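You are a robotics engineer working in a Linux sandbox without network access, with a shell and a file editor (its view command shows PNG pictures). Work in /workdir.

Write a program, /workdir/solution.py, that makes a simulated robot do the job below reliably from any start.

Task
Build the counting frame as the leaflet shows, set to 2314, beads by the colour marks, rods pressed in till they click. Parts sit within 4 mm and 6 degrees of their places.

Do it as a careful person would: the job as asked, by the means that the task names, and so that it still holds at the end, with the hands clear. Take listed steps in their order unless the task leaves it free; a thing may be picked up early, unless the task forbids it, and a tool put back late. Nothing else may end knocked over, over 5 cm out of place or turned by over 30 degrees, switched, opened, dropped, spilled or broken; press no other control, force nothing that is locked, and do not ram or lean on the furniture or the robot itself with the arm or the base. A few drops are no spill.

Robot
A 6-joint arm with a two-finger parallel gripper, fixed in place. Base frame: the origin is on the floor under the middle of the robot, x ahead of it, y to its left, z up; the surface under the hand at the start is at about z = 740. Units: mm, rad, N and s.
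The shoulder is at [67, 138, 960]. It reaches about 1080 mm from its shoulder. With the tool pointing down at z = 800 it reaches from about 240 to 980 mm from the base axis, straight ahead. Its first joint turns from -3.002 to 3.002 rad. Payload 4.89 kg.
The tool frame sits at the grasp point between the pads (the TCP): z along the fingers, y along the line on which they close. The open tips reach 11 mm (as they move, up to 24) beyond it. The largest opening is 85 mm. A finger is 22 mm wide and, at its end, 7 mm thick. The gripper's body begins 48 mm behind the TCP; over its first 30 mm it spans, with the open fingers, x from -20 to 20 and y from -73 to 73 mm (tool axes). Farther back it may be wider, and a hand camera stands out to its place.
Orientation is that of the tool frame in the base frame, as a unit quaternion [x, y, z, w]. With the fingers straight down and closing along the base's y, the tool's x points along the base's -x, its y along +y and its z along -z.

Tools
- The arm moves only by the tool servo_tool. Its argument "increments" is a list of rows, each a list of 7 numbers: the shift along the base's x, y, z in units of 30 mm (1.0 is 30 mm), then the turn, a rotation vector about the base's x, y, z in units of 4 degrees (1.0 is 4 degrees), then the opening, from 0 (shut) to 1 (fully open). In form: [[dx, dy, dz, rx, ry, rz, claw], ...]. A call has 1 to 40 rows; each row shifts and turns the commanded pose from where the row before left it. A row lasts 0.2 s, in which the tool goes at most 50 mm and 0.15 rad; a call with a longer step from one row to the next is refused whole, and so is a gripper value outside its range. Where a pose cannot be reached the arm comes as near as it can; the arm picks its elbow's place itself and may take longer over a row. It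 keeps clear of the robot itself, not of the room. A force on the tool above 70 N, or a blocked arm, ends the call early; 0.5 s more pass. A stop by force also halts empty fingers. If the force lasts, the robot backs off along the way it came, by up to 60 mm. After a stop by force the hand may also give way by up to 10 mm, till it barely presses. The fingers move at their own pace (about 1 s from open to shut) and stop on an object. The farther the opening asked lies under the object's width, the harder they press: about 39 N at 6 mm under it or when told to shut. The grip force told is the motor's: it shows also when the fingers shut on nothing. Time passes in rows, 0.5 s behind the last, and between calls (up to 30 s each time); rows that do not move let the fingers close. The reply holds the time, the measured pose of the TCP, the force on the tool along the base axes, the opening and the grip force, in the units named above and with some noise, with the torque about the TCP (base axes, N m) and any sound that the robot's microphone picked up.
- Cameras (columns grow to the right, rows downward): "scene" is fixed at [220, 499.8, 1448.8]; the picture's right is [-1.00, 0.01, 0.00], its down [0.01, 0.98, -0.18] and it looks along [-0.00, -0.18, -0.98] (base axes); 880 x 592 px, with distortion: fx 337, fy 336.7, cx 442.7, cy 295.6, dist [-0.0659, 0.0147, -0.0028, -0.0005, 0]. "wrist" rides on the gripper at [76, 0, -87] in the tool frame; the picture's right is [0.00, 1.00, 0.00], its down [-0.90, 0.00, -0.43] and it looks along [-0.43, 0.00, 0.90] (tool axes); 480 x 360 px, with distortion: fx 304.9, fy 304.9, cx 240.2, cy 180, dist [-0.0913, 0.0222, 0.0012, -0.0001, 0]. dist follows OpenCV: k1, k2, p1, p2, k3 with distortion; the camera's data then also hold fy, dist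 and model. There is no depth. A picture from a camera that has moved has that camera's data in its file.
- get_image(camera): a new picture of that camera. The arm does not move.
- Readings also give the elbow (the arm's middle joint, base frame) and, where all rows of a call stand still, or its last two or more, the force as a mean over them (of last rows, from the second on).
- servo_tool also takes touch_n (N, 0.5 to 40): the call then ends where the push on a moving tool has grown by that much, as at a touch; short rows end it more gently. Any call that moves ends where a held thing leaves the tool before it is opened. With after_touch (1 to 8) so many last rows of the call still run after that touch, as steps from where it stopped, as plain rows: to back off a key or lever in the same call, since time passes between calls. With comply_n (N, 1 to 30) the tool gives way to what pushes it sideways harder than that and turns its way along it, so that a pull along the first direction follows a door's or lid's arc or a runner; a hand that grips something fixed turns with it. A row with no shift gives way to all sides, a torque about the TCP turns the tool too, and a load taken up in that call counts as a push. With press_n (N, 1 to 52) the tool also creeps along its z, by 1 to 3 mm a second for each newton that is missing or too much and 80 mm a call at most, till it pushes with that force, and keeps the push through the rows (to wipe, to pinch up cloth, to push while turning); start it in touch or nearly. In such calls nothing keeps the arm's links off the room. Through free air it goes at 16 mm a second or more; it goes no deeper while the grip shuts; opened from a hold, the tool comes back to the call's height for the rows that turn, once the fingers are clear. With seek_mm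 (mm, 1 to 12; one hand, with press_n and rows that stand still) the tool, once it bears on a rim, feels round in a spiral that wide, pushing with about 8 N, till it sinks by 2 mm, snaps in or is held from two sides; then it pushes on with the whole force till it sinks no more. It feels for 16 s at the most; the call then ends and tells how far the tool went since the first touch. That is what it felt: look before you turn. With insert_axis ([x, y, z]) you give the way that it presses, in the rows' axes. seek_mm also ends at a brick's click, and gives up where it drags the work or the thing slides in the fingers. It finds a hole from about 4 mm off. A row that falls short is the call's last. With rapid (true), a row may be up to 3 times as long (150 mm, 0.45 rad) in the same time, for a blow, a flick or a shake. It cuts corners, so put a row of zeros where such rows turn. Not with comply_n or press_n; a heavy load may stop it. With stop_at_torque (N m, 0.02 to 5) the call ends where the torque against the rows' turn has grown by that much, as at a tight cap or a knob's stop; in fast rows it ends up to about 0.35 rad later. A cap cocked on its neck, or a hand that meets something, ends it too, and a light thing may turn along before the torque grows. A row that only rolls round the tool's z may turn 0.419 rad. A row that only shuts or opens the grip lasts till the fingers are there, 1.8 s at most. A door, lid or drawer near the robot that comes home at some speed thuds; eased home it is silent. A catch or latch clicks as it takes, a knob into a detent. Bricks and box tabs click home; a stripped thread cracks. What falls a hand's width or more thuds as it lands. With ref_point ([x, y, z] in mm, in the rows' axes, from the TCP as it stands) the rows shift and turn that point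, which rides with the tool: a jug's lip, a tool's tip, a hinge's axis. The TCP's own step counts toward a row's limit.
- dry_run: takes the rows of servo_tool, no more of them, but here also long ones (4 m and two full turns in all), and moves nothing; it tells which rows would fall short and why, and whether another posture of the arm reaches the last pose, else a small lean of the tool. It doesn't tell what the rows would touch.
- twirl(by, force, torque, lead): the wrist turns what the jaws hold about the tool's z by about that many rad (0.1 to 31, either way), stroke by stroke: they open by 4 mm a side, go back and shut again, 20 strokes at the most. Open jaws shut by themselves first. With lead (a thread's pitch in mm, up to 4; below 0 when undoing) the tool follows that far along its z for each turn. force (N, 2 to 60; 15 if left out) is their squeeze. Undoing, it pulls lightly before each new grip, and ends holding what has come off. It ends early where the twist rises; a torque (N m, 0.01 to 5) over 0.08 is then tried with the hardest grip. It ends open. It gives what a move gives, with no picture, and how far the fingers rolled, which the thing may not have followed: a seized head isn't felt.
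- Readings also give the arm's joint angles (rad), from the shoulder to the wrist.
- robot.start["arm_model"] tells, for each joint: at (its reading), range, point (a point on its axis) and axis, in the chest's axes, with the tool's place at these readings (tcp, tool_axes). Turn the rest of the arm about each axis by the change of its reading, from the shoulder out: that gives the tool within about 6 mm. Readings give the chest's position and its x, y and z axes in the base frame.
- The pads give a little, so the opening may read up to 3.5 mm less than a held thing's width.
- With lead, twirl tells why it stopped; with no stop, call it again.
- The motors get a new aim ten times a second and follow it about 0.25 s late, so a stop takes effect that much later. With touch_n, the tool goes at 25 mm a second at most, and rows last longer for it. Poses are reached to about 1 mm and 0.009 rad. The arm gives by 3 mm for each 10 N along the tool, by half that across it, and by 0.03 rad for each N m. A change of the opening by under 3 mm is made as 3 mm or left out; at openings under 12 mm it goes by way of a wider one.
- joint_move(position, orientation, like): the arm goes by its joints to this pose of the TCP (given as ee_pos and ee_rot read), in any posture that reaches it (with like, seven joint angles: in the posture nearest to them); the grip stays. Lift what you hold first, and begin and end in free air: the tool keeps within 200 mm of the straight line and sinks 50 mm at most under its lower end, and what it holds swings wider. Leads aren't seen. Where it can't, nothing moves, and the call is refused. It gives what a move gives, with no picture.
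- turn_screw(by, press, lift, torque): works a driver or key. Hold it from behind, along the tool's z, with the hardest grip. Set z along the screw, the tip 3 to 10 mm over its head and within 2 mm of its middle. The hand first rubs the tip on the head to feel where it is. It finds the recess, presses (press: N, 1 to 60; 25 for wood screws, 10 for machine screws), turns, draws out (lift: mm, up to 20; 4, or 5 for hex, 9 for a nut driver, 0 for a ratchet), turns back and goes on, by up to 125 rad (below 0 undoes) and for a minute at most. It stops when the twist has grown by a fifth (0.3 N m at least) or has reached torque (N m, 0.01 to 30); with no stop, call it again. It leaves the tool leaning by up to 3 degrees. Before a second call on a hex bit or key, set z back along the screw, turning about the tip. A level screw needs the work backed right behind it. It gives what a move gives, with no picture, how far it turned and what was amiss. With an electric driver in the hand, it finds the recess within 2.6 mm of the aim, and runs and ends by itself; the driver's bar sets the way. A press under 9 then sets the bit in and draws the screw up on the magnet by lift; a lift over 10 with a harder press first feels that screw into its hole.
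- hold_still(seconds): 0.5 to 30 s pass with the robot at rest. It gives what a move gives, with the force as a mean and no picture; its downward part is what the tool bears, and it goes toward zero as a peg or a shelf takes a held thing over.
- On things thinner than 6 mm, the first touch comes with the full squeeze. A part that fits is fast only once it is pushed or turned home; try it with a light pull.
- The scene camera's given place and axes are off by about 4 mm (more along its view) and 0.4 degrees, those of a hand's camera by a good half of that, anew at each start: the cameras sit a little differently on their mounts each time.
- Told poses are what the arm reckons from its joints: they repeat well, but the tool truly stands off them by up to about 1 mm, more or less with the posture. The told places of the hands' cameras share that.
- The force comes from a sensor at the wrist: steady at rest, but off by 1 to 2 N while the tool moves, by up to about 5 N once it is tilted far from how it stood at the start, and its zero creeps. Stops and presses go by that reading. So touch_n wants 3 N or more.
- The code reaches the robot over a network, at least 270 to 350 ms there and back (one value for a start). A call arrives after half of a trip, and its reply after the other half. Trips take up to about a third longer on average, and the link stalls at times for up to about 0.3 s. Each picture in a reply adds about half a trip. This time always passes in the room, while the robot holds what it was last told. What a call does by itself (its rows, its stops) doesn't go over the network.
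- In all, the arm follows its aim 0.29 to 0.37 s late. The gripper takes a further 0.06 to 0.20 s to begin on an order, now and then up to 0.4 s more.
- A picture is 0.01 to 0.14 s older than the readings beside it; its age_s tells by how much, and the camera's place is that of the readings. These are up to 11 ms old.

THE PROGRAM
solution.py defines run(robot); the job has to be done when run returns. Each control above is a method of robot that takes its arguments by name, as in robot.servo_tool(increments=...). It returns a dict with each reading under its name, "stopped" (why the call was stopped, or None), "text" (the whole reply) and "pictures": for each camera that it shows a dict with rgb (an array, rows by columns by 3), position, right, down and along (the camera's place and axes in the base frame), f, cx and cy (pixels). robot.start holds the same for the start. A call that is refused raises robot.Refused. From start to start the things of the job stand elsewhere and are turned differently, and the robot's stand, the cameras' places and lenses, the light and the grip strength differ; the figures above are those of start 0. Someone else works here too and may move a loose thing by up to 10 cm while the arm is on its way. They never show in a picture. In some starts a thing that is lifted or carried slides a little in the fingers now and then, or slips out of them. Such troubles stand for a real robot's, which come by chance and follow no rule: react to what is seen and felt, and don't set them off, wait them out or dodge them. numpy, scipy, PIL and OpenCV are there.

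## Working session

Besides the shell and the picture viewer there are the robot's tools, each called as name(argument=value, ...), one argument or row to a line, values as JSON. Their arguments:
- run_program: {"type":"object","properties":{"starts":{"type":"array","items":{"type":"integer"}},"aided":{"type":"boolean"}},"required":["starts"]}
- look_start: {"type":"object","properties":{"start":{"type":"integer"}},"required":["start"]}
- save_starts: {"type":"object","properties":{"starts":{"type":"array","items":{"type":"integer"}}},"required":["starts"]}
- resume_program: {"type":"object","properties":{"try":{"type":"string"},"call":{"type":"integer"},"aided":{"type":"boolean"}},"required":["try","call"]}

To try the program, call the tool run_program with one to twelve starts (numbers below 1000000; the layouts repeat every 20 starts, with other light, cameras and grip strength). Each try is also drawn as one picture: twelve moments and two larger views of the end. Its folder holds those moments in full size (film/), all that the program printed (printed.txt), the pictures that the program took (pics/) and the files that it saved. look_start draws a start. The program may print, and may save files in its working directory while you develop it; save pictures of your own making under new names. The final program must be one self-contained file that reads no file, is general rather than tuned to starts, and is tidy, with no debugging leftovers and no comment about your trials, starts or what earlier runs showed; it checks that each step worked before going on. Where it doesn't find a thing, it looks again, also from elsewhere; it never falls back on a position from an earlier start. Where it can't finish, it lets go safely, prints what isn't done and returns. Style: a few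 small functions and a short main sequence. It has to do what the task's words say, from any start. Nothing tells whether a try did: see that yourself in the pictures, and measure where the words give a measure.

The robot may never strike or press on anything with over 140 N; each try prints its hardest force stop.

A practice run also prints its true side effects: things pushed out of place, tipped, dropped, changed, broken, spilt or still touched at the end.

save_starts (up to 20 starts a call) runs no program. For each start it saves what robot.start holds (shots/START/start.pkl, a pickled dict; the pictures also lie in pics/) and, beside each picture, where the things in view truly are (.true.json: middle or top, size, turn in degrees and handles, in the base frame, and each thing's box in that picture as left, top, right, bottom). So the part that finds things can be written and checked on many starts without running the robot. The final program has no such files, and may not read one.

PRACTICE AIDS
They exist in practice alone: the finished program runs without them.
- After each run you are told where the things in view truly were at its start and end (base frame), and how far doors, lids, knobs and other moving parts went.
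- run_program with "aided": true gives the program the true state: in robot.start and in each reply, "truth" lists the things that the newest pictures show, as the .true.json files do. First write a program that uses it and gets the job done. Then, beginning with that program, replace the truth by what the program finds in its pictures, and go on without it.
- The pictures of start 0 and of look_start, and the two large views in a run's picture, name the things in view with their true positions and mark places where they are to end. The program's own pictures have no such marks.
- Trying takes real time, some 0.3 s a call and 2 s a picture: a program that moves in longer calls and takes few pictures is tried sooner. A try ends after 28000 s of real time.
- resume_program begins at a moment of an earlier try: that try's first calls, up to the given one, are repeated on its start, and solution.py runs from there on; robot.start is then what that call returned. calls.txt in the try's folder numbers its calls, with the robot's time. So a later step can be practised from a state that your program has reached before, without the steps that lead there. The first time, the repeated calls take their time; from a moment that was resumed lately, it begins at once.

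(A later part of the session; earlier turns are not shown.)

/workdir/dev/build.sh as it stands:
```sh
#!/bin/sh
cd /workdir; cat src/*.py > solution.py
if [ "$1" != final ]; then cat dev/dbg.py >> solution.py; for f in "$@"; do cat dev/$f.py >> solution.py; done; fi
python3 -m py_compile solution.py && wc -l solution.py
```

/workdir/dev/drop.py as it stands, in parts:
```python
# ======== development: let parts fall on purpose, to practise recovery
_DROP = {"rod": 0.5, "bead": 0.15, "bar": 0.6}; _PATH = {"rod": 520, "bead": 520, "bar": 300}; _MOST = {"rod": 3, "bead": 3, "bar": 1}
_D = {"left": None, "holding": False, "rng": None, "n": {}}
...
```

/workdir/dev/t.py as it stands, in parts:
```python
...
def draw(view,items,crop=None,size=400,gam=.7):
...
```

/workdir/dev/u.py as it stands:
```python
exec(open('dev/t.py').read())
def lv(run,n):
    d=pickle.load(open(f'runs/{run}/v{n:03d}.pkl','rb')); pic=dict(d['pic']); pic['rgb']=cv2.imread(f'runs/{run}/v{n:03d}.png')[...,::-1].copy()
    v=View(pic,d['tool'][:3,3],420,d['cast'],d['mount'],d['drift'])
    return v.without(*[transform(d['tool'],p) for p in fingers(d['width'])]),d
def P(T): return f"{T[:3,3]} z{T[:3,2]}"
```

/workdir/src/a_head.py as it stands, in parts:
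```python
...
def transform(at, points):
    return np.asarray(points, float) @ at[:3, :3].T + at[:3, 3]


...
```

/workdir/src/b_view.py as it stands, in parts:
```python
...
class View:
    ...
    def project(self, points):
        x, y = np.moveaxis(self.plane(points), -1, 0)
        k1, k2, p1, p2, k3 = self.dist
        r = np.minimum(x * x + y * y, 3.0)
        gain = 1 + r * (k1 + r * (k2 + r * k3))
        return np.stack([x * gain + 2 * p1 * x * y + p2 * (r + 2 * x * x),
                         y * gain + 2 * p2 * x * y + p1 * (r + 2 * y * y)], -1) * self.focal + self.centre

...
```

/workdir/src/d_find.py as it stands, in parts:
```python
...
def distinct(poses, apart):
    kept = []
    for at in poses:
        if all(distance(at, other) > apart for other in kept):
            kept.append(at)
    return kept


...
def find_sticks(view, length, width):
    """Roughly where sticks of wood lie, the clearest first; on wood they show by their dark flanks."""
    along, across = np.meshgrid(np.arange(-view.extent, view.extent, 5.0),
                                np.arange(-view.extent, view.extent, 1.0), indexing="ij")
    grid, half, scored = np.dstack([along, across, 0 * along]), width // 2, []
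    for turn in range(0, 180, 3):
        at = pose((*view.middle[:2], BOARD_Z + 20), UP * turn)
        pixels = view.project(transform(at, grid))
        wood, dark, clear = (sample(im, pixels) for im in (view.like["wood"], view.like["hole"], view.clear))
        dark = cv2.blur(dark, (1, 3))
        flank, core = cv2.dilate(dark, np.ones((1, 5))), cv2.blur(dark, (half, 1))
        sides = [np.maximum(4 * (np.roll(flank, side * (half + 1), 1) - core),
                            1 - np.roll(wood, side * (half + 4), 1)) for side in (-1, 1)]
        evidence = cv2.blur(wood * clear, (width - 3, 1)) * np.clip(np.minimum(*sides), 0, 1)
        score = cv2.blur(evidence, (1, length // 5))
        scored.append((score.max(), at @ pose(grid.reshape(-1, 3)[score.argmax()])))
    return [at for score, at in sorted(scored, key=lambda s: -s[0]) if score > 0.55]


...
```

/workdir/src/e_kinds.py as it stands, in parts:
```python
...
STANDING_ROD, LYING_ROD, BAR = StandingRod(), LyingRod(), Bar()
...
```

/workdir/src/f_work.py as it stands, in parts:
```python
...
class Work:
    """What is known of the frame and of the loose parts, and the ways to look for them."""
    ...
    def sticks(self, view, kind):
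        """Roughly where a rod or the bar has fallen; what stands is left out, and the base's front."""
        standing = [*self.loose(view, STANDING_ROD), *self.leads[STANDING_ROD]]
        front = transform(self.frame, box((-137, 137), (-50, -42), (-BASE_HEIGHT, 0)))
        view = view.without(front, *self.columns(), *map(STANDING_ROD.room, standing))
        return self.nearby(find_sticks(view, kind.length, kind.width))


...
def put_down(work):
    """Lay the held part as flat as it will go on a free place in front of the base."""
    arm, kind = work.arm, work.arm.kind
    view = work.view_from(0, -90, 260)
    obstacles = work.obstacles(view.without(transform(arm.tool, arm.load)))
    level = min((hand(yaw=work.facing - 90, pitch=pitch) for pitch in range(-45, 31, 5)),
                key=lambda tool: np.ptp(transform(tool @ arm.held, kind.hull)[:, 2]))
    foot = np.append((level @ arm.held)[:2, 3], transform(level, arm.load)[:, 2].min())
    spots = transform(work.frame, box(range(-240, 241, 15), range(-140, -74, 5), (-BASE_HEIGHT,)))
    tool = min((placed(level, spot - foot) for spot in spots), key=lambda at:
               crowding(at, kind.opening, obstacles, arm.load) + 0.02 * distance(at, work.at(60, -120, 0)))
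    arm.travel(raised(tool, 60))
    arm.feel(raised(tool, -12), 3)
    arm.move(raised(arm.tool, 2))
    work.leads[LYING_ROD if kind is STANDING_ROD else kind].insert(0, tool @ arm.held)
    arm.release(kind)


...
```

```bash
cd /workdir; grep "^\[107 \|^\[115 " runs/013_start53/log.txt | cut -c1-200; for s in 14 2 9; do echo == $s; grep "sticks\|choose_grasp\|take_stick\|put_down\|RAISED\|tap \|find_frame\|measure_rod" runs/013_start$s/log.txt | grep -v "tilt 0 yaw -\?0 held \[ *-\?0\. *-\?0\. 41\|slipped\|held \[ *-\?[012]\.[0-9]* " | cut -c1-170; done; python3 - <<'E'
exec(open('dev/u.py').read())
ims=[cv2.imread(f'runs/013_start53/v{n:03d}.png') for n in (47,106,121)]
cv2.imwrite('dev/a.png',np.hstack(ims))
E
```

```text
[107 227]    servo {'touch_n': 5} [592.9 480.5 777.2] F [0.0, -1.5, -0.1] w 30.1 stopped ["stopped in row 11: the force on the tool changed by as much as was asked; the commanded pose now lies on the
[107 227] feel [5, 5] left 4.4 err [-2.    2.69  2.85]
[115 245]    servo {'touch_n': 5} [679.7 393.5 775.3] F [1.1, -0.2, 1.0] w 30.1 stopped ["stopped in row 11: the force on the tool changed by as much as was asked; the commanded pose now lies on the
[115 245] feel [5, 5] left 1.2 err [ 0.57 -0.24  1.07]
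== 14
[6 11] find_frame [] [624.53 485.65 780.13] [ -0.     0.   -44.63]
[67 120] tap [20] None
[69 123] sticks ['LyingRod'] [((-21, -10, -11), 93)]
[71 128] sticks ['LyingRod'] [((-30, -18, -11), 93)]
[73 130] sticks ['LyingRod'] [((-30, -17, -11), 93), ((-70, -18, -11), 87)]
[73 130] choose_grasp [24] part (-30, -17, 6) tilt 0 yaw 93 held [-25.   0.  21.] [ 0.  0. -0.] crowd -0.0
[79 153] take_stick ['LyingRod'] 10.1
[88 174] put_down [] (65, -90, 46)
[88 174] set_rod ['yellow'] RAISED Retry('the rod is not in its hole')
[91 179] choose_grasp [] part (92, -90, -26) tilt 90 yaw -90 held [26.83  0.   57.38] [ 0. 45.  0.] crowd 0.1
[104 208] measure_rod [] held [25.9  -0.53 58.93] [ 0.58 44.78 -0.09]
[154 296] tap [20] None
[156 300] sticks ['LyingRod'] [((-90, -121, -11), 93)]
[158 304] sticks ['LyingRod'] [((-89, -121, -11), 93)]
[160 306] sticks ['LyingRod'] [((-89, -120, -11), 93)]
[160 306] choose_grasp [24] part (-89, -120, -26) tilt 0 yaw -87 held [-45.   0.  21.] [ 0. -0.  0.] crowd -0.0
[166 324] take_stick ['LyingRod'] 10.1
[171 334] sticks ['LyingRod'] [((-42, -119, -11), -9)]
[173 338] sticks ['LyingRod'] [((-41, -119, -11), -18)]
[175 340] sticks ['LyingRod'] [((-43, -119, -11), -18)]
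[175 340] choose_grasp [24] part (-43, -119, -26) tilt 0 yaw -18 held [25. -0. 21.] [-0. -0. -0.] crowd -0.0
[181 357] take_stick ['LyingRod'] 9.7
[190 376] put_down [] (99, -84, 46)
[190 376] set_rod ['blue'] RAISED Retry('the rod is not in its hole')
[193 382] choose_grasp [] part (82, -77, -26) tilt 90 yaw -90 held [26.83  0.   57.38] [ 0. 45.  0.] crowd 0.4
[210 416] measure_rod [] held [26.59 -0.56 58.44] [ 0.65 44.55 -0.11]
== 2
[2 4] find_frame [] [587.39 592.84 779.96] [ -0.     0.   -44.76]
[37 73] tap [20] None
[39 77] sticks ['LyingRod'] [((-145, -68, -12), 75)]
[41 82] sticks ['LyingRod'] [((-140, -64, -12), 75)]
[43 84] sticks ['LyingRod'] [((-140, -64, -12), 75)]
[43 84] choose_grasp [24] part (-140, -64, -27) tilt 0 yaw 75 held [-45.   0.  21.] [-0.  0.  0.] crowd 4.6
[49 103] take_stick ['LyingRod'] 9.5
[58 124] put_down [] (30, -86, 46)
[58 124] set_rod ['red'] RAISED Retry('the rod is not in its hole')
[61 130] choose_grasp [] part (72, -81, -27) tilt 90 yaw -90 held [26.83 -0.   57.38] [-0. 45.  0.] crowd 1.4
[74 160] measure_rod [] held [27.12 -0.02 57.5 ] [ 0.13 44.44 -0.07]
[89 190] tap [20] 109.69903235657534
[106 225] tap [20] None
[108 229] sticks ['LyingRod'] [((-163, 1, -12), 54)]
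[110 233] sticks ['LyingRod'] [((-152, -18, -12), 54), ((-177, -1, -12), 51)]
[112 235] sticks ['LyingRod'] [((-152, -18, -12), 54), ((-176, 0, -12), 51)]
[112 235] choose_grasp [24] part (-152, -18, -27) tilt 0 yaw 54 held [25.  0. 21.] [-0. -0. -0.] crowd 13.9
[118 254] take_stick ['LyingRod'] 11.2
[127 275] put_down [] (100, -85, 44)
[127 275] set_rod ['yellow'] RAISED Retry('the rod is not in its hole')
[130 281] choose_grasp [] part (69, -84, -27) tilt 90 yaw -90 held [26.83  0.   57.38] [-0. 45. -0.] crowd 4.1
[145 317] tap [20] None
[147 320] sticks ['LyingRod'] []
[149 325] sticks ['LyingRod'] [((80, -92, -12), 117)]
[151 329] sticks ['LyingRod'] [((80, -90, -12), 117)]
[153 331] sticks ['LyingRod'] [((80, -90, -12), 117)]
[159 350] take_stick ['LyingRod'] 9.5
[168 370] put_down [] (60, -85, 46)
[168 370] set_rod ['yellow'] RAISED Retry('the rod is not in its hole')
[171 376] choose_grasp [] part (67, -83, -27) tilt 90 yaw -90 held [26.83 -0.   57.38] [ 0. 45. -0.] crowd 5.2
[174 383] fetch ['LyingRod'] RAISED Retry('the part has moved')
[174 383] set_rod ['yellow'] RAISED Retry('the part has moved')
[179 392] choose_grasp [] part (-32, -99, -27) tilt 90 yaw 90 held [26.83  0.   57.38] [ 0. 45.  0.] crowd 5.0
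[192 421] measure_rod [] held [26.38 -0.24 58.49] [ 0.26 45.61 -0.04]
[205 449] tap [20] 109.5856617685115
[221 478] measure_rod [] held [ 3.16 -0.03 41.06] [-0.04  3.12  0.01]
[233 500] choose_grasp [] part (-266, 71, 41) tilt 0 yaw -0 held [ 4.29  0.   40.78] [0. 6. 0.] crowd -0.0
[246 525] measure_rod [] held [ 4.47  0.21 40.03] [-0.06  6.19  0.  ]
== 9
[8 15] find_frame [] [626.16 484.49 779.79] [  0.    -0.   -45.12]
[123 225] tap [20] None
[125 229] sticks ['LyingRod'] [((-148, 29, -12), 87)]
[127 234] sticks ['LyingRod'] [((-154, 19, -12), 84)]
[129 236] sticks ['LyingRod'] [((-154, 20, -12), 84)]
[135 259] take_stick ['LyingRod'] 12.1
[142 274] sticks ['LyingRod'] [((26, -98, -12), 105)]
[144 279] sticks ['LyingRod'] [((60, -89, -12), 102)]
[146 282] sticks ['LyingRod'] [((60, -88, -12), 102)]
[152 300] take_stick ['LyingRod'] 10.0
[161 321] put_down [] (75, -85, 45)
[161 321] set_rod ['blue'] RAISED Retry('the rod is not in its hole')
[164 327] choose_grasp [] part (83, -84, -27) tilt 90 yaw -90 held [26.83 -0.   57.38] [-0. 45. -0.] crowd -0.0
[177 356] measure_rod [] held [25.33  0.26 58.24] [-0.07 45.92 -0.09]
```

View /workdir/dev/a.png

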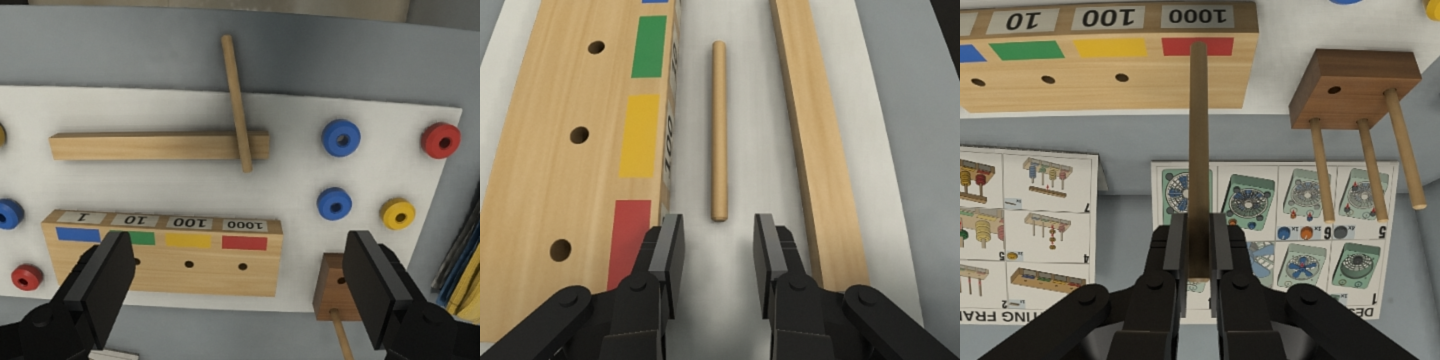

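```bash
cd /workdir; for s in 14 53 2 9; do grep -A4 "tilt 90 yaw" runs/013_start$s/log.txt | grep "choose\|touch_n\|feel" | cut -c1-130; done; echo; for s in 14 53 2 9; do echo $s $(grep "feel \[3\]\|feel \[13\]\|measure_rod\|snap" runs/013_start$s/log.txt | grep -v RAISED| sed 's/.*measure_rod.*/|/; s/.*feel \[\([0-9]*\)\] left \([0-9.]*\).*/\2/; s/.*snap.*/snap/' | tr '\n' ' '); done
python3 - <<'E'
exec(open('dev/u.py').read())
v,d=lv('013_start14',73); v.extent=160
w=Work(None); w.frame=d['frame']; w.stacks=d['stacks']
st=distinct(w.sticks(v,LYING_ROD),30)
im=draw(v,[])
for at in st:
    p=v.project(transform(at,[(-65,0,0),(65,0,0)])).astype(int); cv2.line(im,tuple(p[0].tolist()),tuple(p[1].tolist()),(255,0,255),1)
cv2.imwrite('dev/a.png',cv2.resize(im,None,fx=1.5,fy=1.5))
E
```

```text
[91 179] choose_grasp [] part (92, -90, -26) tilt 90 yaw -90 held [26.83  0.   57.38] [ 0. 45.  0.] crowd 0.1
[95 189]    servo {'touch_n': 5} [670.  314.4 774.7] F [0.0, -0.6, -0.4] w 30.4  []
[95 189] feel [5, 5] left 0.6 err [0.19 0.25 0.49]
[193 382] choose_grasp [] part (82, -77, -26) tilt 90 yaw -90 held [26.83  0.   57.38] [ 0. 45.  0.] crowd 0.4
[197 392]    servo {'touch_n': 5} [671.9 329.7 775.1] F [0.3, 0.3, 0.1] w 30.8  []
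[197 392] feel [5, 5] left 0.9 err [-0.06  0.3   0.81]
[95 201] choose_grasp [] part (56, -85, -27) tilt 90 yaw -90 held [26.83  0.   57.38] [ 0. 45. -0.] crowd 8.9
[103 216] choose_grasp [] part (-8, -76, -27) tilt 90 yaw 90 held [26.83  0.   57.38] [-0. 45.  0.] crowd 13.0
[107 227]    servo {'touch_n': 5} [592.9 480.5 777.2] F [0.0, -1.5, -0.1] w 30.1 stopped ["stopped in row 11: the force on the too
[107 227] feel [5, 5] left 4.4 err [-2.    2.69  2.85]
[111 234] choose_grasp [] part (-8, -76, -27) tilt 90 yaw -90 held [26.83 -0.   57.38] [-0. 45.  0.] crowd 16.0
[115 245]    servo {'touch_n': 5} [679.7 393.5 775.3] F [1.1, -0.2, 1.0] w 30.1 stopped ["stopped in row 11: the force on the tool
[115 245] feel [5, 5] left 1.2 err [ 0.57 -0.24  1.07]
[61 130] choose_grasp [] part (72, -81, -27) tilt 90 yaw -90 held [26.83 -0.   57.38] [-0. 45.  0.] crowd 1.4
[65 140]    servo {'touch_n': 5} [625.8 440.7 774.3] F [0.6, -0.8, 1.1] w 29.9  []
[65 140] feel [5, 5] left 0.6 err [-0.44 -0.46 -0.  ]
[130 281] choose_grasp [] part (69, -84, -27) tilt 90 yaw -90 held [26.83  0.   57.38] [-0. 45. -0.] crowd 4.1
[134 291]    servo {'touch_n': 5} [621.7 441.1 774.5] F [0.2, -1.1, 0.9] w 29.9  []
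[134 291] feel [5, 5] left 0.5 err [0.27 0.42 0.14]
[171 376] choose_grasp [] part (67, -83, -27) tilt 90 yaw -90 held [26.83 -0.   57.38] [ 0. 45. -0.] crowd 5.2
[179 392] choose_grasp [] part (-32, -99, -27) tilt 90 yaw 90 held [26.83  0.   57.38] [ 0. 45.  0.] crowd 5.0
[183 402]    servo {'touch_n': 5} [455.6 585.6 774.9] F [-0.4, -1.0, 0.2] w 29.9  []
[183 402] feel [5, 5] left 0.6 err [0.01 0.07 0.59]
[164 327] choose_grasp [] part (83, -84, -27) tilt 90 yaw -90 held [26.83 -0.   57.38] [-0. 45. -0.] crowd -0.0
[168 337]    servo {'touch_n': 5} [666.8 325.2 774.8] F [0.4, 1.0, 0.0] w 29.9  []
[168 337] feel [5, 5] left 0.7 err [-0.13  0.57  0.29]

14 | 4.3 snap 11.9 | 4.3 snap | 4.3 snap 12.5 | 4.1 snap 1.5
53 10.8 | 3.9 snap | 4.2 snap | 4.4 snap | 4.3 snap 1.0
2 12.2 | 4.3 snap 9.8 12.2 | 4.1 snap | 21.1 4.1 snap | 4.3 snap 1.1
9 | 21.5 4.0 snap | 4.4 snap | 4.4 snap 11.0 | 21.4 4.0 snap 0.8
```

View /workdir/dev/a.png

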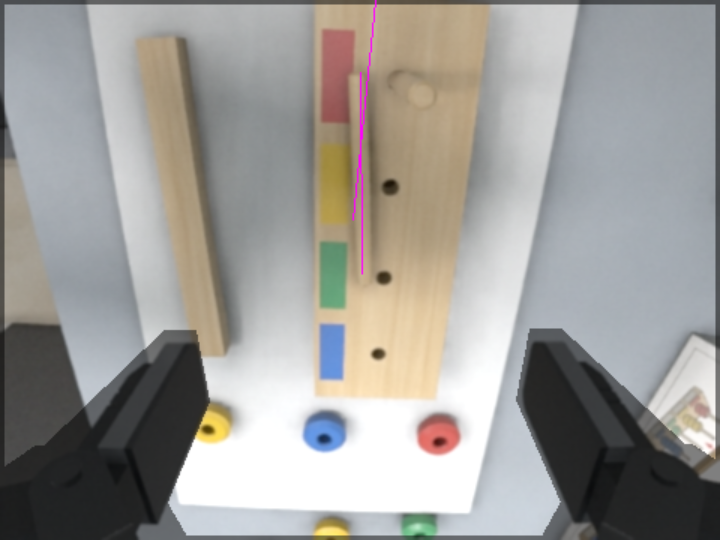

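```bash
cd /workdir; sed -i 's/work.at(60, -120, 0)/work.at(100, -120, 0)/' src/f_work.py; sed -i 's|score = cv2.blur(evidence, (1, length // 5))|score = cv2.blur(evidence, (1, length // 5), borderType=cv2.BORDER_CONSTANT)|' src/d_find.py; sed -i 's/_DROP = {"rod": 0.5, "bead": 0.15, "bar": 0.6}/_DROP = {"rod": 0.3, "bead": 0.3, "bar": 0.7}/; s/_MOST = {"rod": 3, "bead": 3, "bar": 1}/_MOST = {"rod": 2, "bead": 3, "bar": 1}/' dev/drop.py; dev/build.sh drop
cat > dev/chk.py <<'E'
import sys,glob,re
for d in sorted(glob.glob(f'runs/{sys.argv[1]}_start*'),key=lambda d:int(d.split('start')[1])):
    print(d[5:],open(d+'/printed.txt').read().strip()[-600:])
E
```

```text
1205 solution.py
```

run_program(
  starts=[1,3,6,10,15,17,19,20],
  aided=true,
)

```text
start 1: the program ran to its end; ended at 655 s after 341 calls; force stops 0; side effects: none; picture: runs/014_start1/film.png
truly, at the start (base frame, mm): counting bead middle [735.0, 318.0, 757.0], turned -45.0 degrees; counting bead middle [253.0, 542.0, 757.0], turned 46.0 degrees; counting bead middle [750.0, 189.0, 757.0], turned -31.0 degrees; counting bead middle [318.0, 559.0, 757.0], turned -45.0 degrees; counting bead middle [590.0, 180.0, 757.0], turned -45.0 degrees; counting bead middle [832.0, 223.0, 753.0], turned 69.0 degrees; counting bead middle [366.0, 496.0, 757.0], turned -45.0 degrees; counting bead middle [683.0, 112.0, 757.0], turned -72.0 degrees; counting bead middle [317.0, 437.0, 757.0], turned -45.0 degrees; counting bead middle [665.0, 247.0, 757.0], turned -45.0 degrees; top bar middle [460.0, 318.0, 757.0], turned -42.0 degrees; wooden rod middle [380.0, 615.0, 821.0], turned -135.0 degrees; wooden rod middle [417.0, 652.0, 821.0], turned -135.0 degrees; wooden rod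 middle [417.0, 578.0, 821.0], turned -135.0 degrees; wooden rod middle [454.0, 615.0, 821.0], turned -135.0 degrees; counting frame base middle [555.0, 414.0, 764.0], turned -45.0 degrees
truly, at the end (base frame, mm): counting bead middle [489.0, 479.0, 789.0], turned -140.0 degrees; counting bead middle [460.0, 449.0, 789.0], turned -70.0 degrees; counting bead middle [750.0, 189.0, 757.0], turned -31.0 degrees; counting bead middle [318.0, 559.0, 757.0], turned -45.0 degrees; counting bead middle [591.0, 180.0, 757.0], turned -45.0 degrees; counting bead middle [832.0, 223.0, 753.0], turned 69.0 degrees; counting bead middle [366.0, 496.0, 757.0], turned -45.0 degrees; counting bead middle [683.0, 112.0, 757.0], turned -72.0 degrees; counting bead middle [317.0, 437.0, 757.0], turned -45.0 degrees; counting bead middle [665.0, 248.0, 757.0], turned -45.0 degrees; top bar middle [460.0, 318.0, 757.0], turned -42.0 degrees; wooden rod middle [533.0, 436.0, 825.0], turned -135.0 degrees; wooden rod middle [621.0, 348.0, 825.0], turned -135.0 degrees; wooden rod middle [490.0, 480.0, 825.0], turned -135.0 degrees; wooden rod middle [577.0, 392.0, 825.0], turned -135.0 degrees; counting frame base middle [555.0, 414.0, 764.0], turned -45.0 degrees
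Stopped: the bead is not on its rod. Not done: red bead 2, yellow bead 1, yellow bead 2, yellow bead 3, green bead 1, blue bead 1, blue bead 2, blue bead 3, blue bead 4, the top bar.
calls 341 t 654.4 events thud@126 DROP bead@126 add_beadred1@130:bead is not on its rod add_beadred2@172:bead is not on its rod add_beadred2@196:bead is not on its rod add_beadred2@220:bead is not on its rod add_beadred2@244:bead is not on its rod add_beadred2@268:bead is not on its rod add_beadred2@292:bead is not on its rod add_beadred2@316:bead is not on its rod add_beadred2@340:bead is not on its rod

start 3: the program ran to its end; ended at 1025 s after 514 calls; force stops 0; side effects: none; picture: runs/014_start3/film.png
truly, at the start (base frame, mm): counting bead middle [735.0, 460.0, 757.0], turned -45.0 degrees; counting bead middle [221.0, 643.0, 757.0], turned -134.0 degrees; counting bead middle [762.0, 204.0, 749.0], turned 136.0 degrees; counting bead middle [318.0, 700.0, 757.0], turned -45.0 degrees; counting bead middle [590.0, 322.0, 757.0], turned -45.0 degrees; counting bead middle [906.0, 357.0, 749.0], turned 126.0 degrees; counting bead middle [366.0, 638.0, 757.0], turned -45.0 degrees; counting bead middle [796.0, 276.0, 749.0], turned -50.0 degrees; counting bead middle [317.0, 578.0, 757.0], turned -45.0 degrees; counting bead middle [665.0, 389.0, 757.0], turned -45.0 degrees; top bar middle [460.0, 460.0, 757.0], turned -42.0 degrees; wooden rod middle [380.0, 757.0, 821.0], turned -135.0 degrees; wooden rod middle [417.0, 793.0, 821.0], turned -135.0 degrees; wooden rod middle [417.0, 720.0, 821.0], turned -135.0 degrees; wooden rod middle [454.0, 757.0, 821.0], turned -135.0 degrees; yellow t-shirt middle [200.0, 851.0, 792.0], its own corners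 (two of the hem, then the upper outer ends) [[260.0, 947.0, 795.0], [311.0, 891.0, 789.0], [267.0, 824.0, 791.0], [177.0, 917.0, 792.0]], the middle of its top edge [277.0, 931.0, 791.0], 27% lying open
truly, at the end (base frame, mm): counting bead middle [489.0, 620.0, 807.0], turned -139.0 degrees; counting bead middle [489.0, 620.0, 789.0], turned 134.0 degrees; counting bead middle [532.0, 577.0, 825.0], turned 42.0 degrees; counting bead middle [533.0, 576.0, 807.0], turned -136.0 degrees; counting bead middle [532.0, 577.0, 789.0], turned 151.0 degrees; counting bead middle [578.0, 533.0, 789.0], turned -152.0 degrees; counting bead middle [621.0, 489.0, 807.0], turned 45.0 degrees; counting bead middle [621.0, 490.0, 843.0], turned 39.0 degrees; counting bead middle [621.0, 489.0, 789.0], turned 45.0 degrees; counting bead middle [621.0, 489.0, 825.0], turned 45.0 degrees; top bar middle [556.0, 555.0, 888.0], turned -45.0 degrees; wooden rod middle [621.0, 489.0, 825.0], turned -135.0 degrees; wooden rod middle [489.0, 621.0, 825.0], turned -135.0 degrees; wooden rod middle [577.0, 533.0, 825.0], turned -135.0 degrees; counting frame base middle [555.0, 555.0, 764.0], turned -45.0 degrees; craft board middle [527.0, 527.0, 744.0], turned -45.0 degrees
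calls 514 t 1025.0 events DROP rod@57 set_rodyellow@88:rod is not in its hole add_beadyellow1@208:thing is in the fingers' DROP bead@221 add_beadyellow1@225:bead is not on its rod add_beadyellow1@234:thing is in the fingers' add_beadyellow3@289:part has moved add_beadyellow3@299:thing is in the fingers' SLIP@310 add_beadyellow3@312:bead is not on its rod DROP bar@438 thud@463 SLIP@463 rescueBar@463:part slipped out of the  set_bar@484:bar is not down on the r

start 6: the program ran to its end; ended at 828 s after 427 calls; force stops 0; side effects: none; picture: runs/014_start6/film.png
truly, at the start (base frame, mm): counting bead middle [735.0, 389.0, 757.0], turned -45.0 degrees; counting bead middle [254.0, 573.0, 757.0], turned -45.0 degrees; counting bead middle [793.0, 269.0, 755.0], turned -45.0 degrees; counting bead middle [311.0, 655.0, 757.0], turned -42.0 degrees; counting bead middle [590.0, 251.0, 757.0], turned -45.0 degrees; counting bead middle [895.0, 293.0, 749.0], turned 98.0 degrees; counting bead middle [366.0, 567.0, 757.0], turned -45.0 degrees; counting bead middle [672.0, 159.0, 757.0], turned -38.0 degrees; counting bead middle [317.0, 508.0, 757.0], turned -45.0 degrees; counting bead middle [665.0, 318.0, 757.0], turned -45.0 degrees; top bar middle [460.0, 389.0, 757.0], turned -42.0 degrees; wooden rod middle [380.0, 686.0, 821.0], turned -135.0 degrees; wooden rod middle [417.0, 723.0, 821.0], turned -135.0 degrees; wooden rod middle [417.0, 649.0, 821.0], turned -135.0 degrees; wooden rod middle [454.0, 686.0, 821.0], turned -135.0 degrees; counting frame base middle [555.0, 484.0, 764.0], turned -45.0 degrees
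truly, at the end (base frame, mm): counting bead middle [489.0, 551.0, 807.0], turned -159.0 degrees; counting bead middle [490.0, 550.0, 789.0], turned 170.0 degrees; counting bead middle [534.0, 506.0, 825.0], turned -43.0 degrees; counting bead middle [533.0, 506.0, 807.0], turned -78.0 degrees; counting bead middle [534.0, 506.0, 789.0], turned -138.0 degrees; counting bead middle [577.0, 463.0, 789.0], turned -171.0 degrees; counting bead middle [621.0, 419.0, 807.0], turned 45.0 degrees; counting bead middle [620.0, 418.0, 825.0], turned -90.0 degrees; counting bead middle [621.0, 420.0, 789.0], turned 41.0 degrees; counting bead middle [621.0, 419.0, 843.0], turned 27.0 degrees; top bar middle [555.0, 484.0, 888.0], turned -45.0 degrees; wooden rod middle [533.0, 507.0, 825.0], turned -135.0 degrees; wooden rod middle [621.0, 419.0, 825.0], turned -135.0 degrees; wooden rod middle [489.0, 550.0, 825.0], turned -135.0 degrees; wooden rod middle [577.0, 463.0, 825.0], turned -135.0 degrees; counting frame base middle [555.0, 485.0, 764.0], turned -45.0 degrees
truly, parts that move: room door lever turns from 0 (shut) to 40 (open) degrees: -0 at the start, -0 to -0 on the way, -0 at the end
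calls 427 t 827.5 events thud@126 DROP bead@126 add_beadred1@129:bead is not on its rod thud@296 DROP bead@296 add_beadblue3@299:bead is not on its rod DROP bead@310 add_beadblue3@314:bead is not on its rod DROP bar@361 set_bar@395:bar is not down on the r

start 10: the program ran to its end; ended at 537 s after 250 calls; force stops 0; side effects: none; picture: runs/014_start10/film.png
truly, at the start (base frame, mm): counting bead middle [771.0, 495.0, 757.0], turned -45.0 degrees; counting bead middle [250.0, 663.0, 757.0], turned -144.0 degrees; counting bead middle [807.0, 373.0, 757.0], turned 163.0 degrees; counting bead middle [353.0, 735.0, 757.0], turned -45.0 degrees; counting bead middle [626.0, 357.0, 757.0], turned -45.0 degrees; counting bead middle [868.0, 431.0, 757.0], turned 14.0 degrees; counting bead middle [402.0, 673.0, 757.0], turned -45.0 degrees; counting bead middle [754.0, 297.0, 754.0], turned -38.0 degrees; counting bead middle [352.0, 614.0, 757.0], turned -45.0 degrees; counting bead middle [700.0, 424.0, 757.0], turned -45.0 degrees; top bar middle [495.0, 495.0, 757.0], turned -42.0 degrees; wooden rod middle [416.0, 792.0, 821.0], turned -135.0 degrees; wooden rod middle [452.0, 829.0, 821.0], turned -135.0 degrees; wooden rod middle [452.0, 755.0, 821.0], turned -135.0 degrees; wooden rod middle [489.0, 792.0, 821.0], turned -135.0 degrees
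truly, at the end (base frame, mm): counting bead middle [771.0, 495.0, 757.0], turned -45.0 degrees; counting bead middle [250.0, 663.0, 757.0], turned -144.0 degrees; counting bead middle [807.0, 373.0, 757.0], turned 163.0 degrees; counting bead middle [353.0, 735.0, 757.0], turned -45.0 degrees; counting bead middle [626.0, 357.0, 757.0], turned -45.0 degrees; counting bead middle [868.0, 431.0, 757.0], turned 14.0 degrees; counting bead middle [402.0, 673.0, 757.0], turned -45.0 degrees; counting bead middle [755.0, 297.0, 754.0], turned -38.0 degrees; counting bead middle [352.0, 614.0, 757.0], turned -45.0 degrees; counting bead middle [700.0, 424.0, 757.0], turned -45.0 degrees; top bar middle [494.0, 494.0, 757.0], turned -43.0 degrees; wooden rod middle [568.0, 612.0, 825.0], turned -135.0 degrees; wooden rod middle [452.0, 829.0, 821.0], turned -135.0 degrees; wooden rod middle [525.0, 656.0, 825.0], turned -134.0 degrees; wooden rod middle [540.0, 487.0, 753.0], turned -134.0 degrees; counting frame base middle [590.0, 591.0, 764.0], turned -45.0 degrees
truly, parts that move: room door lever turns from 0 (shut) to 40 (open) degrees: -0 at the start, -0 to -0 on the way, -0 at the end
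Stopped: the fingers missed the part. Not done: the green rod, the blue rod, red bead 1, red bead 2, yellow bead 1, yellow bead 2, yellow bead 3, green bead 1, blue bead 1, blue bead 2, blue bead 3, blue bead 4, the top bar.
calls 250 t 536.6 events thud@81 DROP rod@81 set_rodgreen@110:rod is not in its hole set_rodgreen@116:part has moved rescueLyingRod@156:fingers missed the part rescueLyingRod@169:fingers missed the part rescueLyingRod@183:fingers missed the part rescueLyingRod@196:fingers missed the part rescueLyingRod@209:fingers missed the part rescueLyingRod@222:fingers missed the part rescueLyingRod@235:fingers missed the part rescueLyingRod@248:fingers missed the part set_rodgreen@248:fingers missed the part

start 15: the program ran to its end; ended at 440 s after 211 calls; force stops 0; side effects: none; picture: runs/014_start15/film.png
truly, at the start (base frame, mm): counting bead middle [700.0, 354.0, 757.0], turned -45.0 degrees; counting bead middle [185.0, 522.0, 757.0], turned 57.0 degrees; counting bead middle [727.0, 116.0, 749.0], turned -18.0 degrees; counting bead middle [283.0, 594.0, 757.0], turned -45.0 degrees; counting bead middle [555.0, 216.0, 757.0], turned -45.0 degrees; counting bead middle [759.0, 274.0, 757.0], turned -166.0 degrees; counting bead middle [331.0, 532.0, 757.0], turned -45.0 degrees; counting bead middle [611.0, 126.0, 757.0], turned 163.0 degrees; counting bead middle [281.0, 472.0, 757.0], turned -45.0 degrees; counting bead middle [629.0, 283.0, 757.0], turned -45.0 degrees; top bar middle [424.0, 354.0, 757.0], turned -42.0 degrees; wooden rod middle [345.0, 651.0, 821.0], turned -135.0 degrees; wooden rod middle [382.0, 687.0, 821.0], turned -135.0 degrees; wooden rod middle [382.0, 614.0, 821.0], turned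 -135.0 degrees; wooden rod middle [419.0, 651.0, 821.0], turned -135.0 degrees; craft board middle [491.0, 421.0, 744.0], turned -45.0 degrees
truly, at the end (base frame, mm): counting bead middle [700.0, 354.0, 757.0], turned -45.0 degrees; counting bead middle [185.0, 522.0, 757.0], turned 57.0 degrees; counting bead middle [727.0, 116.0, 749.0], turned -18.0 degrees; counting bead middle [283.0, 594.0, 757.0], turned -45.0 degrees; counting bead middle [555.0, 216.0, 757.0], turned -45.0 degrees; counting bead middle [759.0, 274.0, 757.0], turned -166.0 degrees; counting bead middle [331.0, 532.0, 757.0], turned -45.0 degrees; counting bead middle [611.0, 126.0, 757.0], turned 163.0 degrees; counting bead middle [281.0, 472.0, 757.0], turned -45.0 degrees; counting bead middle [629.0, 283.0, 757.0], turned -45.0 degrees; top bar middle [424.0, 354.0, 757.0], turned -42.0 degrees; wooden rod middle [345.0, 650.0, 821.0], turned -139.0 degrees; wooden rod middle [382.0, 687.0, 821.0], turned -135.0 degrees; wooden rod middle [454.0, 515.0, 825.0], turned -135.0 degrees; wooden rod middle [419.0, 651.0, 821.0], turned -135.0 degrees; counting frame base middle [520.0, 449.0, 764.0], turned -45.0 degrees
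Stopped: the fingers missed the part. Not done: the yellow rod, the green rod, the blue rod, red bead 1, red bead 2, yellow bead 1, yellow bead 2, yellow bead 3, green bead 1, blue bead 1, blue bead 2, blue bead 3, blue bead 4, the top bar.
calls 211 t 440.1 events DROP rod@52 rescueLyingRod@76:fingers missed the part rescueLyingRod@95:fingers missed the part rescueLyingRod@114:fingers missed the part rescueLyingRod@133:fingers missed the part rescueLyingRod@152:fingers missed the part rescueLyingRod@171:fingers missed the part rescueLyingRod@190:fingers missed the part rescueLyingRod@209:fingers missed the part set_rodyellow@209:fingers missed the part

start 17: the program ran to its end; ended at 791 s after 423 calls; force stops 0; side effects: cf red1 on the floor; picture: runs/014_start17/film.png
truly, at the start (base frame, mm): counting bead middle [700.0, 283.0, 757.0], turned -45.0 degrees; counting bead middle [173.0, 447.0, 755.0], turned 51.0 degrees; counting bead middle [727.0, 127.0, 754.0], turned 106.0 degrees; counting bead middle [283.0, 523.0, 757.0], turned -45.0 degrees; counting bead middle [555.0, 145.0, 757.0], turned -45.0 degrees; counting bead middle [853.0, 220.0, 749.0], turned -173.0 degrees; counting bead middle [331.0, 461.0, 757.0], turned -45.0 degrees; counting bead middle [679.0, 79.0, 754.0], turned 47.0 degrees; counting bead middle [281.0, 402.0, 757.0], turned -45.0 degrees; counting bead middle [629.0, 212.0, 757.0], turned -45.0 degrees; top bar middle [424.0, 283.0, 757.0], turned -42.0 degrees; wooden rod middle [345.0, 580.0, 821.0], turned -135.0 degrees; wooden rod middle [382.0, 617.0, 821.0], turned -135.0 degrees; wooden rod middle [382.0, 543.0, 821.0], turned -135.0 degrees; wooden rod middle [418.0, 580.0, 821.0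], turned -135.0 degrees; counting frame base middle [520.0, 378.0, 764.0], turned -45.0 degrees
truly, at the end (base frame, mm): counting bead middle [454.0, 444.0, 789.0], turned -112.0 degrees; counting bead middle [727.0, 127.0, 754.0], turned 107.0 degrees; counting bead middle [283.0, 523.0, 757.0], turned -45.0 degrees; counting bead middle [555.0, 145.0, 757.0], turned -45.0 degrees; counting bead middle [853.0, 220.0, 749.0], turned -173.0 degrees; counting bead middle [331.0, 461.0, 757.0], turned -45.0 degrees; counting bead middle [679.0, 79.0, 754.0], turned 46.0 degrees; counting bead middle [281.0, 402.0, 757.0], turned -45.0 degrees; counting bead middle [629.0, 212.0, 757.0], turned -45.0 degrees; top bar middle [424.0, 283.0, 757.0], turned -42.0 degrees; wooden rod middle [498.0, 401.0, 825.0], turned 177.0 degrees; wooden rod middle [586.0, 313.0, 825.0], turned -135.0 degrees; wooden rod middle [454.0, 445.0, 825.0], turned -101.0 degrees; wooden rod middle [542.0, 357.0, 825.0], turned -136.0 degrees; counting frame base middle [520.0, 379.0, 764.0], turned -45.0 degrees; craft board middle [491.0, 350.0, 744.0], turned -45.0 degrees
Stopped: the bead is not on its rod. Not done: red bead 2, yellow bead 1, yellow bead 2, yellow bead 3, green bead 1, blue bead 1, blue bead 2, blue bead 3, blue bead 4, the top bar.
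calls 423 t 791.1 events thud@31 DROP rod@31 set_rodred@58:rod is not in its hole thud@97 DROP rod@97 thud@98 set_rodyellow@125:rod is not in its hole DROP bead@207 thud@208 add_beadred1@210:bead is not on its rod reach@247 reach@249 reach@251 add_beadred2@254:bead is not on its rod reach@271 reach@273 reach@275 add_beadred2@278:bead is not on its rod reach@295 reach@297 reach@299 add_beadred2@302:bead is not on its rod reach@319 reach@321 reach@323 add_beadred2@326:bead is not on its rod reach@343 reach@345 reach@347 add_beadred2@350:bead is not on its rod reach@367 reach@369 reach@371 add_beadred2@374:bead is not on its rod reach@391 reach@393 reach@395 add_beadred2@398:bead is not on its rod reach@415 reach@417 reach@419 add_beadred2@422:bead is not on its rod

start 19: the program ran to its end; ended at 756 s after 388 calls; force stops 0; side effects: none; picture: runs/014_start19/film.png
truly, at the start (base frame, mm): counting bead middle [771.0, 283.0, 757.0], turned -45.0 degrees; counting bead middle [254.0, 470.0, 757.0], turned 63.0 degrees; counting bead middle [799.0, 58.0, 749.0], turned 156.0 degrees; counting bead middle [348.0, 544.0, 757.0], turned -124.0 degrees; counting bead middle [626.0, 145.0, 757.0], turned -45.0 degrees; counting bead middle [903.0, 221.0, 752.0], turned -14.0 degrees; counting bead middle [402.0, 461.0, 757.0], turned -45.0 degrees; counting bead middle [696.0, 103.0, 757.0], turned -45.0 degrees; counting bead middle [352.0, 402.0, 757.0], turned -45.0 degrees; counting bead middle [700.0, 212.0, 757.0], turned -45.0 degrees; top bar middle [495.0, 283.0, 757.0], turned -42.0 degrees; wooden rod middle [416.0, 580.0, 821.0], turned -135.0 degrees; wooden rod middle [452.0, 617.0, 821.0], turned -135.0 degrees; wooden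 rod middle [452.0, 543.0, 821.0], turned -135.0 degrees; wooden rod middle [489.0, 580.0, 821.0], turned -135.0 degrees; craft board middle [562.0, 350.0, 744.0], turned -45.0 degrees
truly, at the end (base frame, mm): counting bead middle [525.0, 444.0, 807.0], turned -145.0 degrees; counting bead middle [524.0, 444.0, 789.0], turned -116.0 degrees; counting bead middle [799.0, 58.0, 749.0], turned 156.0 degrees; counting bead middle [483.0, 347.0, 766.0], turned 82.0 degrees; counting bead middle [568.0, 401.0, 789.0], turned -135.0 degrees; counting bead middle [904.0, 221.0, 751.0], turned -15.0 degrees; counting bead middle [401.0, 461.0, 757.0], turned -45.0 degrees; counting bead middle [697.0, 103.0, 757.0], turned -45.0 degrees; counting bead middle [352.0, 402.0, 757.0], turned -45.0 degrees; counting bead middle [700.0, 212.0, 757.0], turned -45.0 degrees; top bar middle [495.0, 282.0, 757.0], turned -42.0 degrees; wooden rod middle [569.0, 400.0, 825.0], turned -86.0 degrees; wooden rod middle [656.0, 313.0, 825.0], turned -135.0 degrees; wooden rod middle [525.0, 444.0, 825.0], turned -135.0 degrees; wooden rod middle [612.0, 357.0, 825.0], turned -135.0 degrees; counting frame base middle [590.0, 378.0, 764.0], turned -45.0 degrees
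Stopped: the bead is not on its rod. Not done: yellow bead 2, yellow bead 3, green bead 1, blue bead 1, blue bead 2, blue bead 3, blue bead 4, the top bar.
calls 388 t 755.6 events thud@56 SLIP@56 rescueLyingRod@73:fingers missed the part thud@91 DROP rod@91 rescueLyingRod@92:part slipped out of the  thud@108 DROP rod@108 rescueLyingRod@109:part slipped out of the  set_rodyellow@132:rod is not in its hole thud@224 SLIP@224 add_beadred1@226:bead is not on its rod DROP bead@298 add_beadyellow2@301:bead is not on its rod thud@313 DROP bead@313 add_beadyellow2@317:bead is not on its rod add_beadyellow2@326:thing is in the fingers' SLIP@336 add_beadyellow2@339:bead is not on its rod SLIP@348 add_beadyellow2@351:bead is not on its rod SLIP@360 add_beadyellow2@363:bead is not on its rod SLIP@372 add_beadyellow2@375:bead is not on its rod SLIP@384 add_beadyellow2@387:bead is not on its rod

start 20: the program ran to its end; ended at 464 s after 222 calls; force stops 0; side effects: none; picture: runs/014_start20/film.png
truly, at the start (base frame, mm): counting bead middle [629.0, 424.0, 757.0], turned -45.0 degrees; counting bead middle [133.0, 628.0, 757.0], turned -36.0 degrees; counting bead middle [702.0, 224.0, 749.0], turned 92.0 degrees; counting bead middle [212.0, 665.0, 757.0], turned -45.0 degrees; counting bead middle [484.0, 286.0, 757.0], turned -45.0 degrees; counting bead middle [776.0, 301.0, 749.0], turned 80.0 degrees; counting bead middle [260.0, 602.0, 757.0], turned -45.0 degrees; counting bead middle [593.0, 225.0, 757.0], turned -153.0 degrees; counting bead middle [211.0, 543.0, 757.0], turned -45.0 degrees; counting bead middle [559.0, 354.0, 757.0], turned -45.0 degrees; top bar middle [354.0, 424.0, 757.0], turned -42.0 degrees; wooden rod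 middle [274.0, 721.0, 821.0], turned -135.0 degrees; wooden rod middle [311.0, 758.0, 821.0], turned -135.0 degrees; wooden rod middle [311.0, 684.0, 821.0], turned -135.0 degrees; wooden rod middle [348.0, 721.0, 821.0], turned -135.0 degrees; craft board middle [421.0, 491.0, 744.0], turned -45.0 degrees
truly, at the end (base frame, mm): counting bead middle [629.0, 424.0, 757.0], turned -45.0 degrees; counting bead middle [133.0, 628.0, 757.0], turned -37.0 degrees; counting bead middle [702.0, 224.0, 749.0], turned 92.0 degrees; counting bead middle [212.0, 665.0, 757.0], turned -45.0 degrees; counting bead middle [484.0, 286.0, 757.0], turned -45.0 degrees; counting bead middle [776.0, 301.0, 749.0], turned 80.0 degrees; counting bead middle [260.0, 603.0, 757.0], turned -45.0 degrees; counting bead middle [593.0, 225.0, 757.0], turned -153.0 degrees; counting bead middle [211.0, 543.0, 757.0], turned -45.0 degrees; counting bead middle [559.0, 354.0, 757.0], turned -45.0 degrees; top bar middle [354.0, 424.0, 757.0], turned -42.0 degrees; wooden rod middle [427.0, 542.0, 825.0], turned -135.0 degrees; wooden rod middle [414.0, 400.0, 753.0], turned 53.0 degrees; wooden rod middle [383.0, 586.0, 825.0], turned -135.0 degrees; wooden rod middle [471.0, 498.0, 825.0], turned -135.0 degrees; counting frame base middle [449.0, 520.0, 764.0], turned -45.0 degrees
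Stopped: the fingers missed the part. Not done: the blue rod, red bead 1, red bead 2, yellow bead 1, yellow bead 2, yellow bead 3, green bead 1, blue bead 1, blue bead 2, blue bead 3, blue bead 4, the top bar.
calls 222 t 463.4 events thud@105 DROP rod@105 rescueLyingRod@125:fingers missed the part rescueLyingRod@138:fingers missed the part rescueLyingRod@151:fingers missed the part rescueLyingRod@166:fingers missed the part rescueLyingRod@179:fingers missed the part rescueLyingRod@192:fingers missed the part rescueLyingRod@205:fingers missed the part rescueLyingRod@220:fingers missed the part set_rodblue@220:fingers missed the part
```

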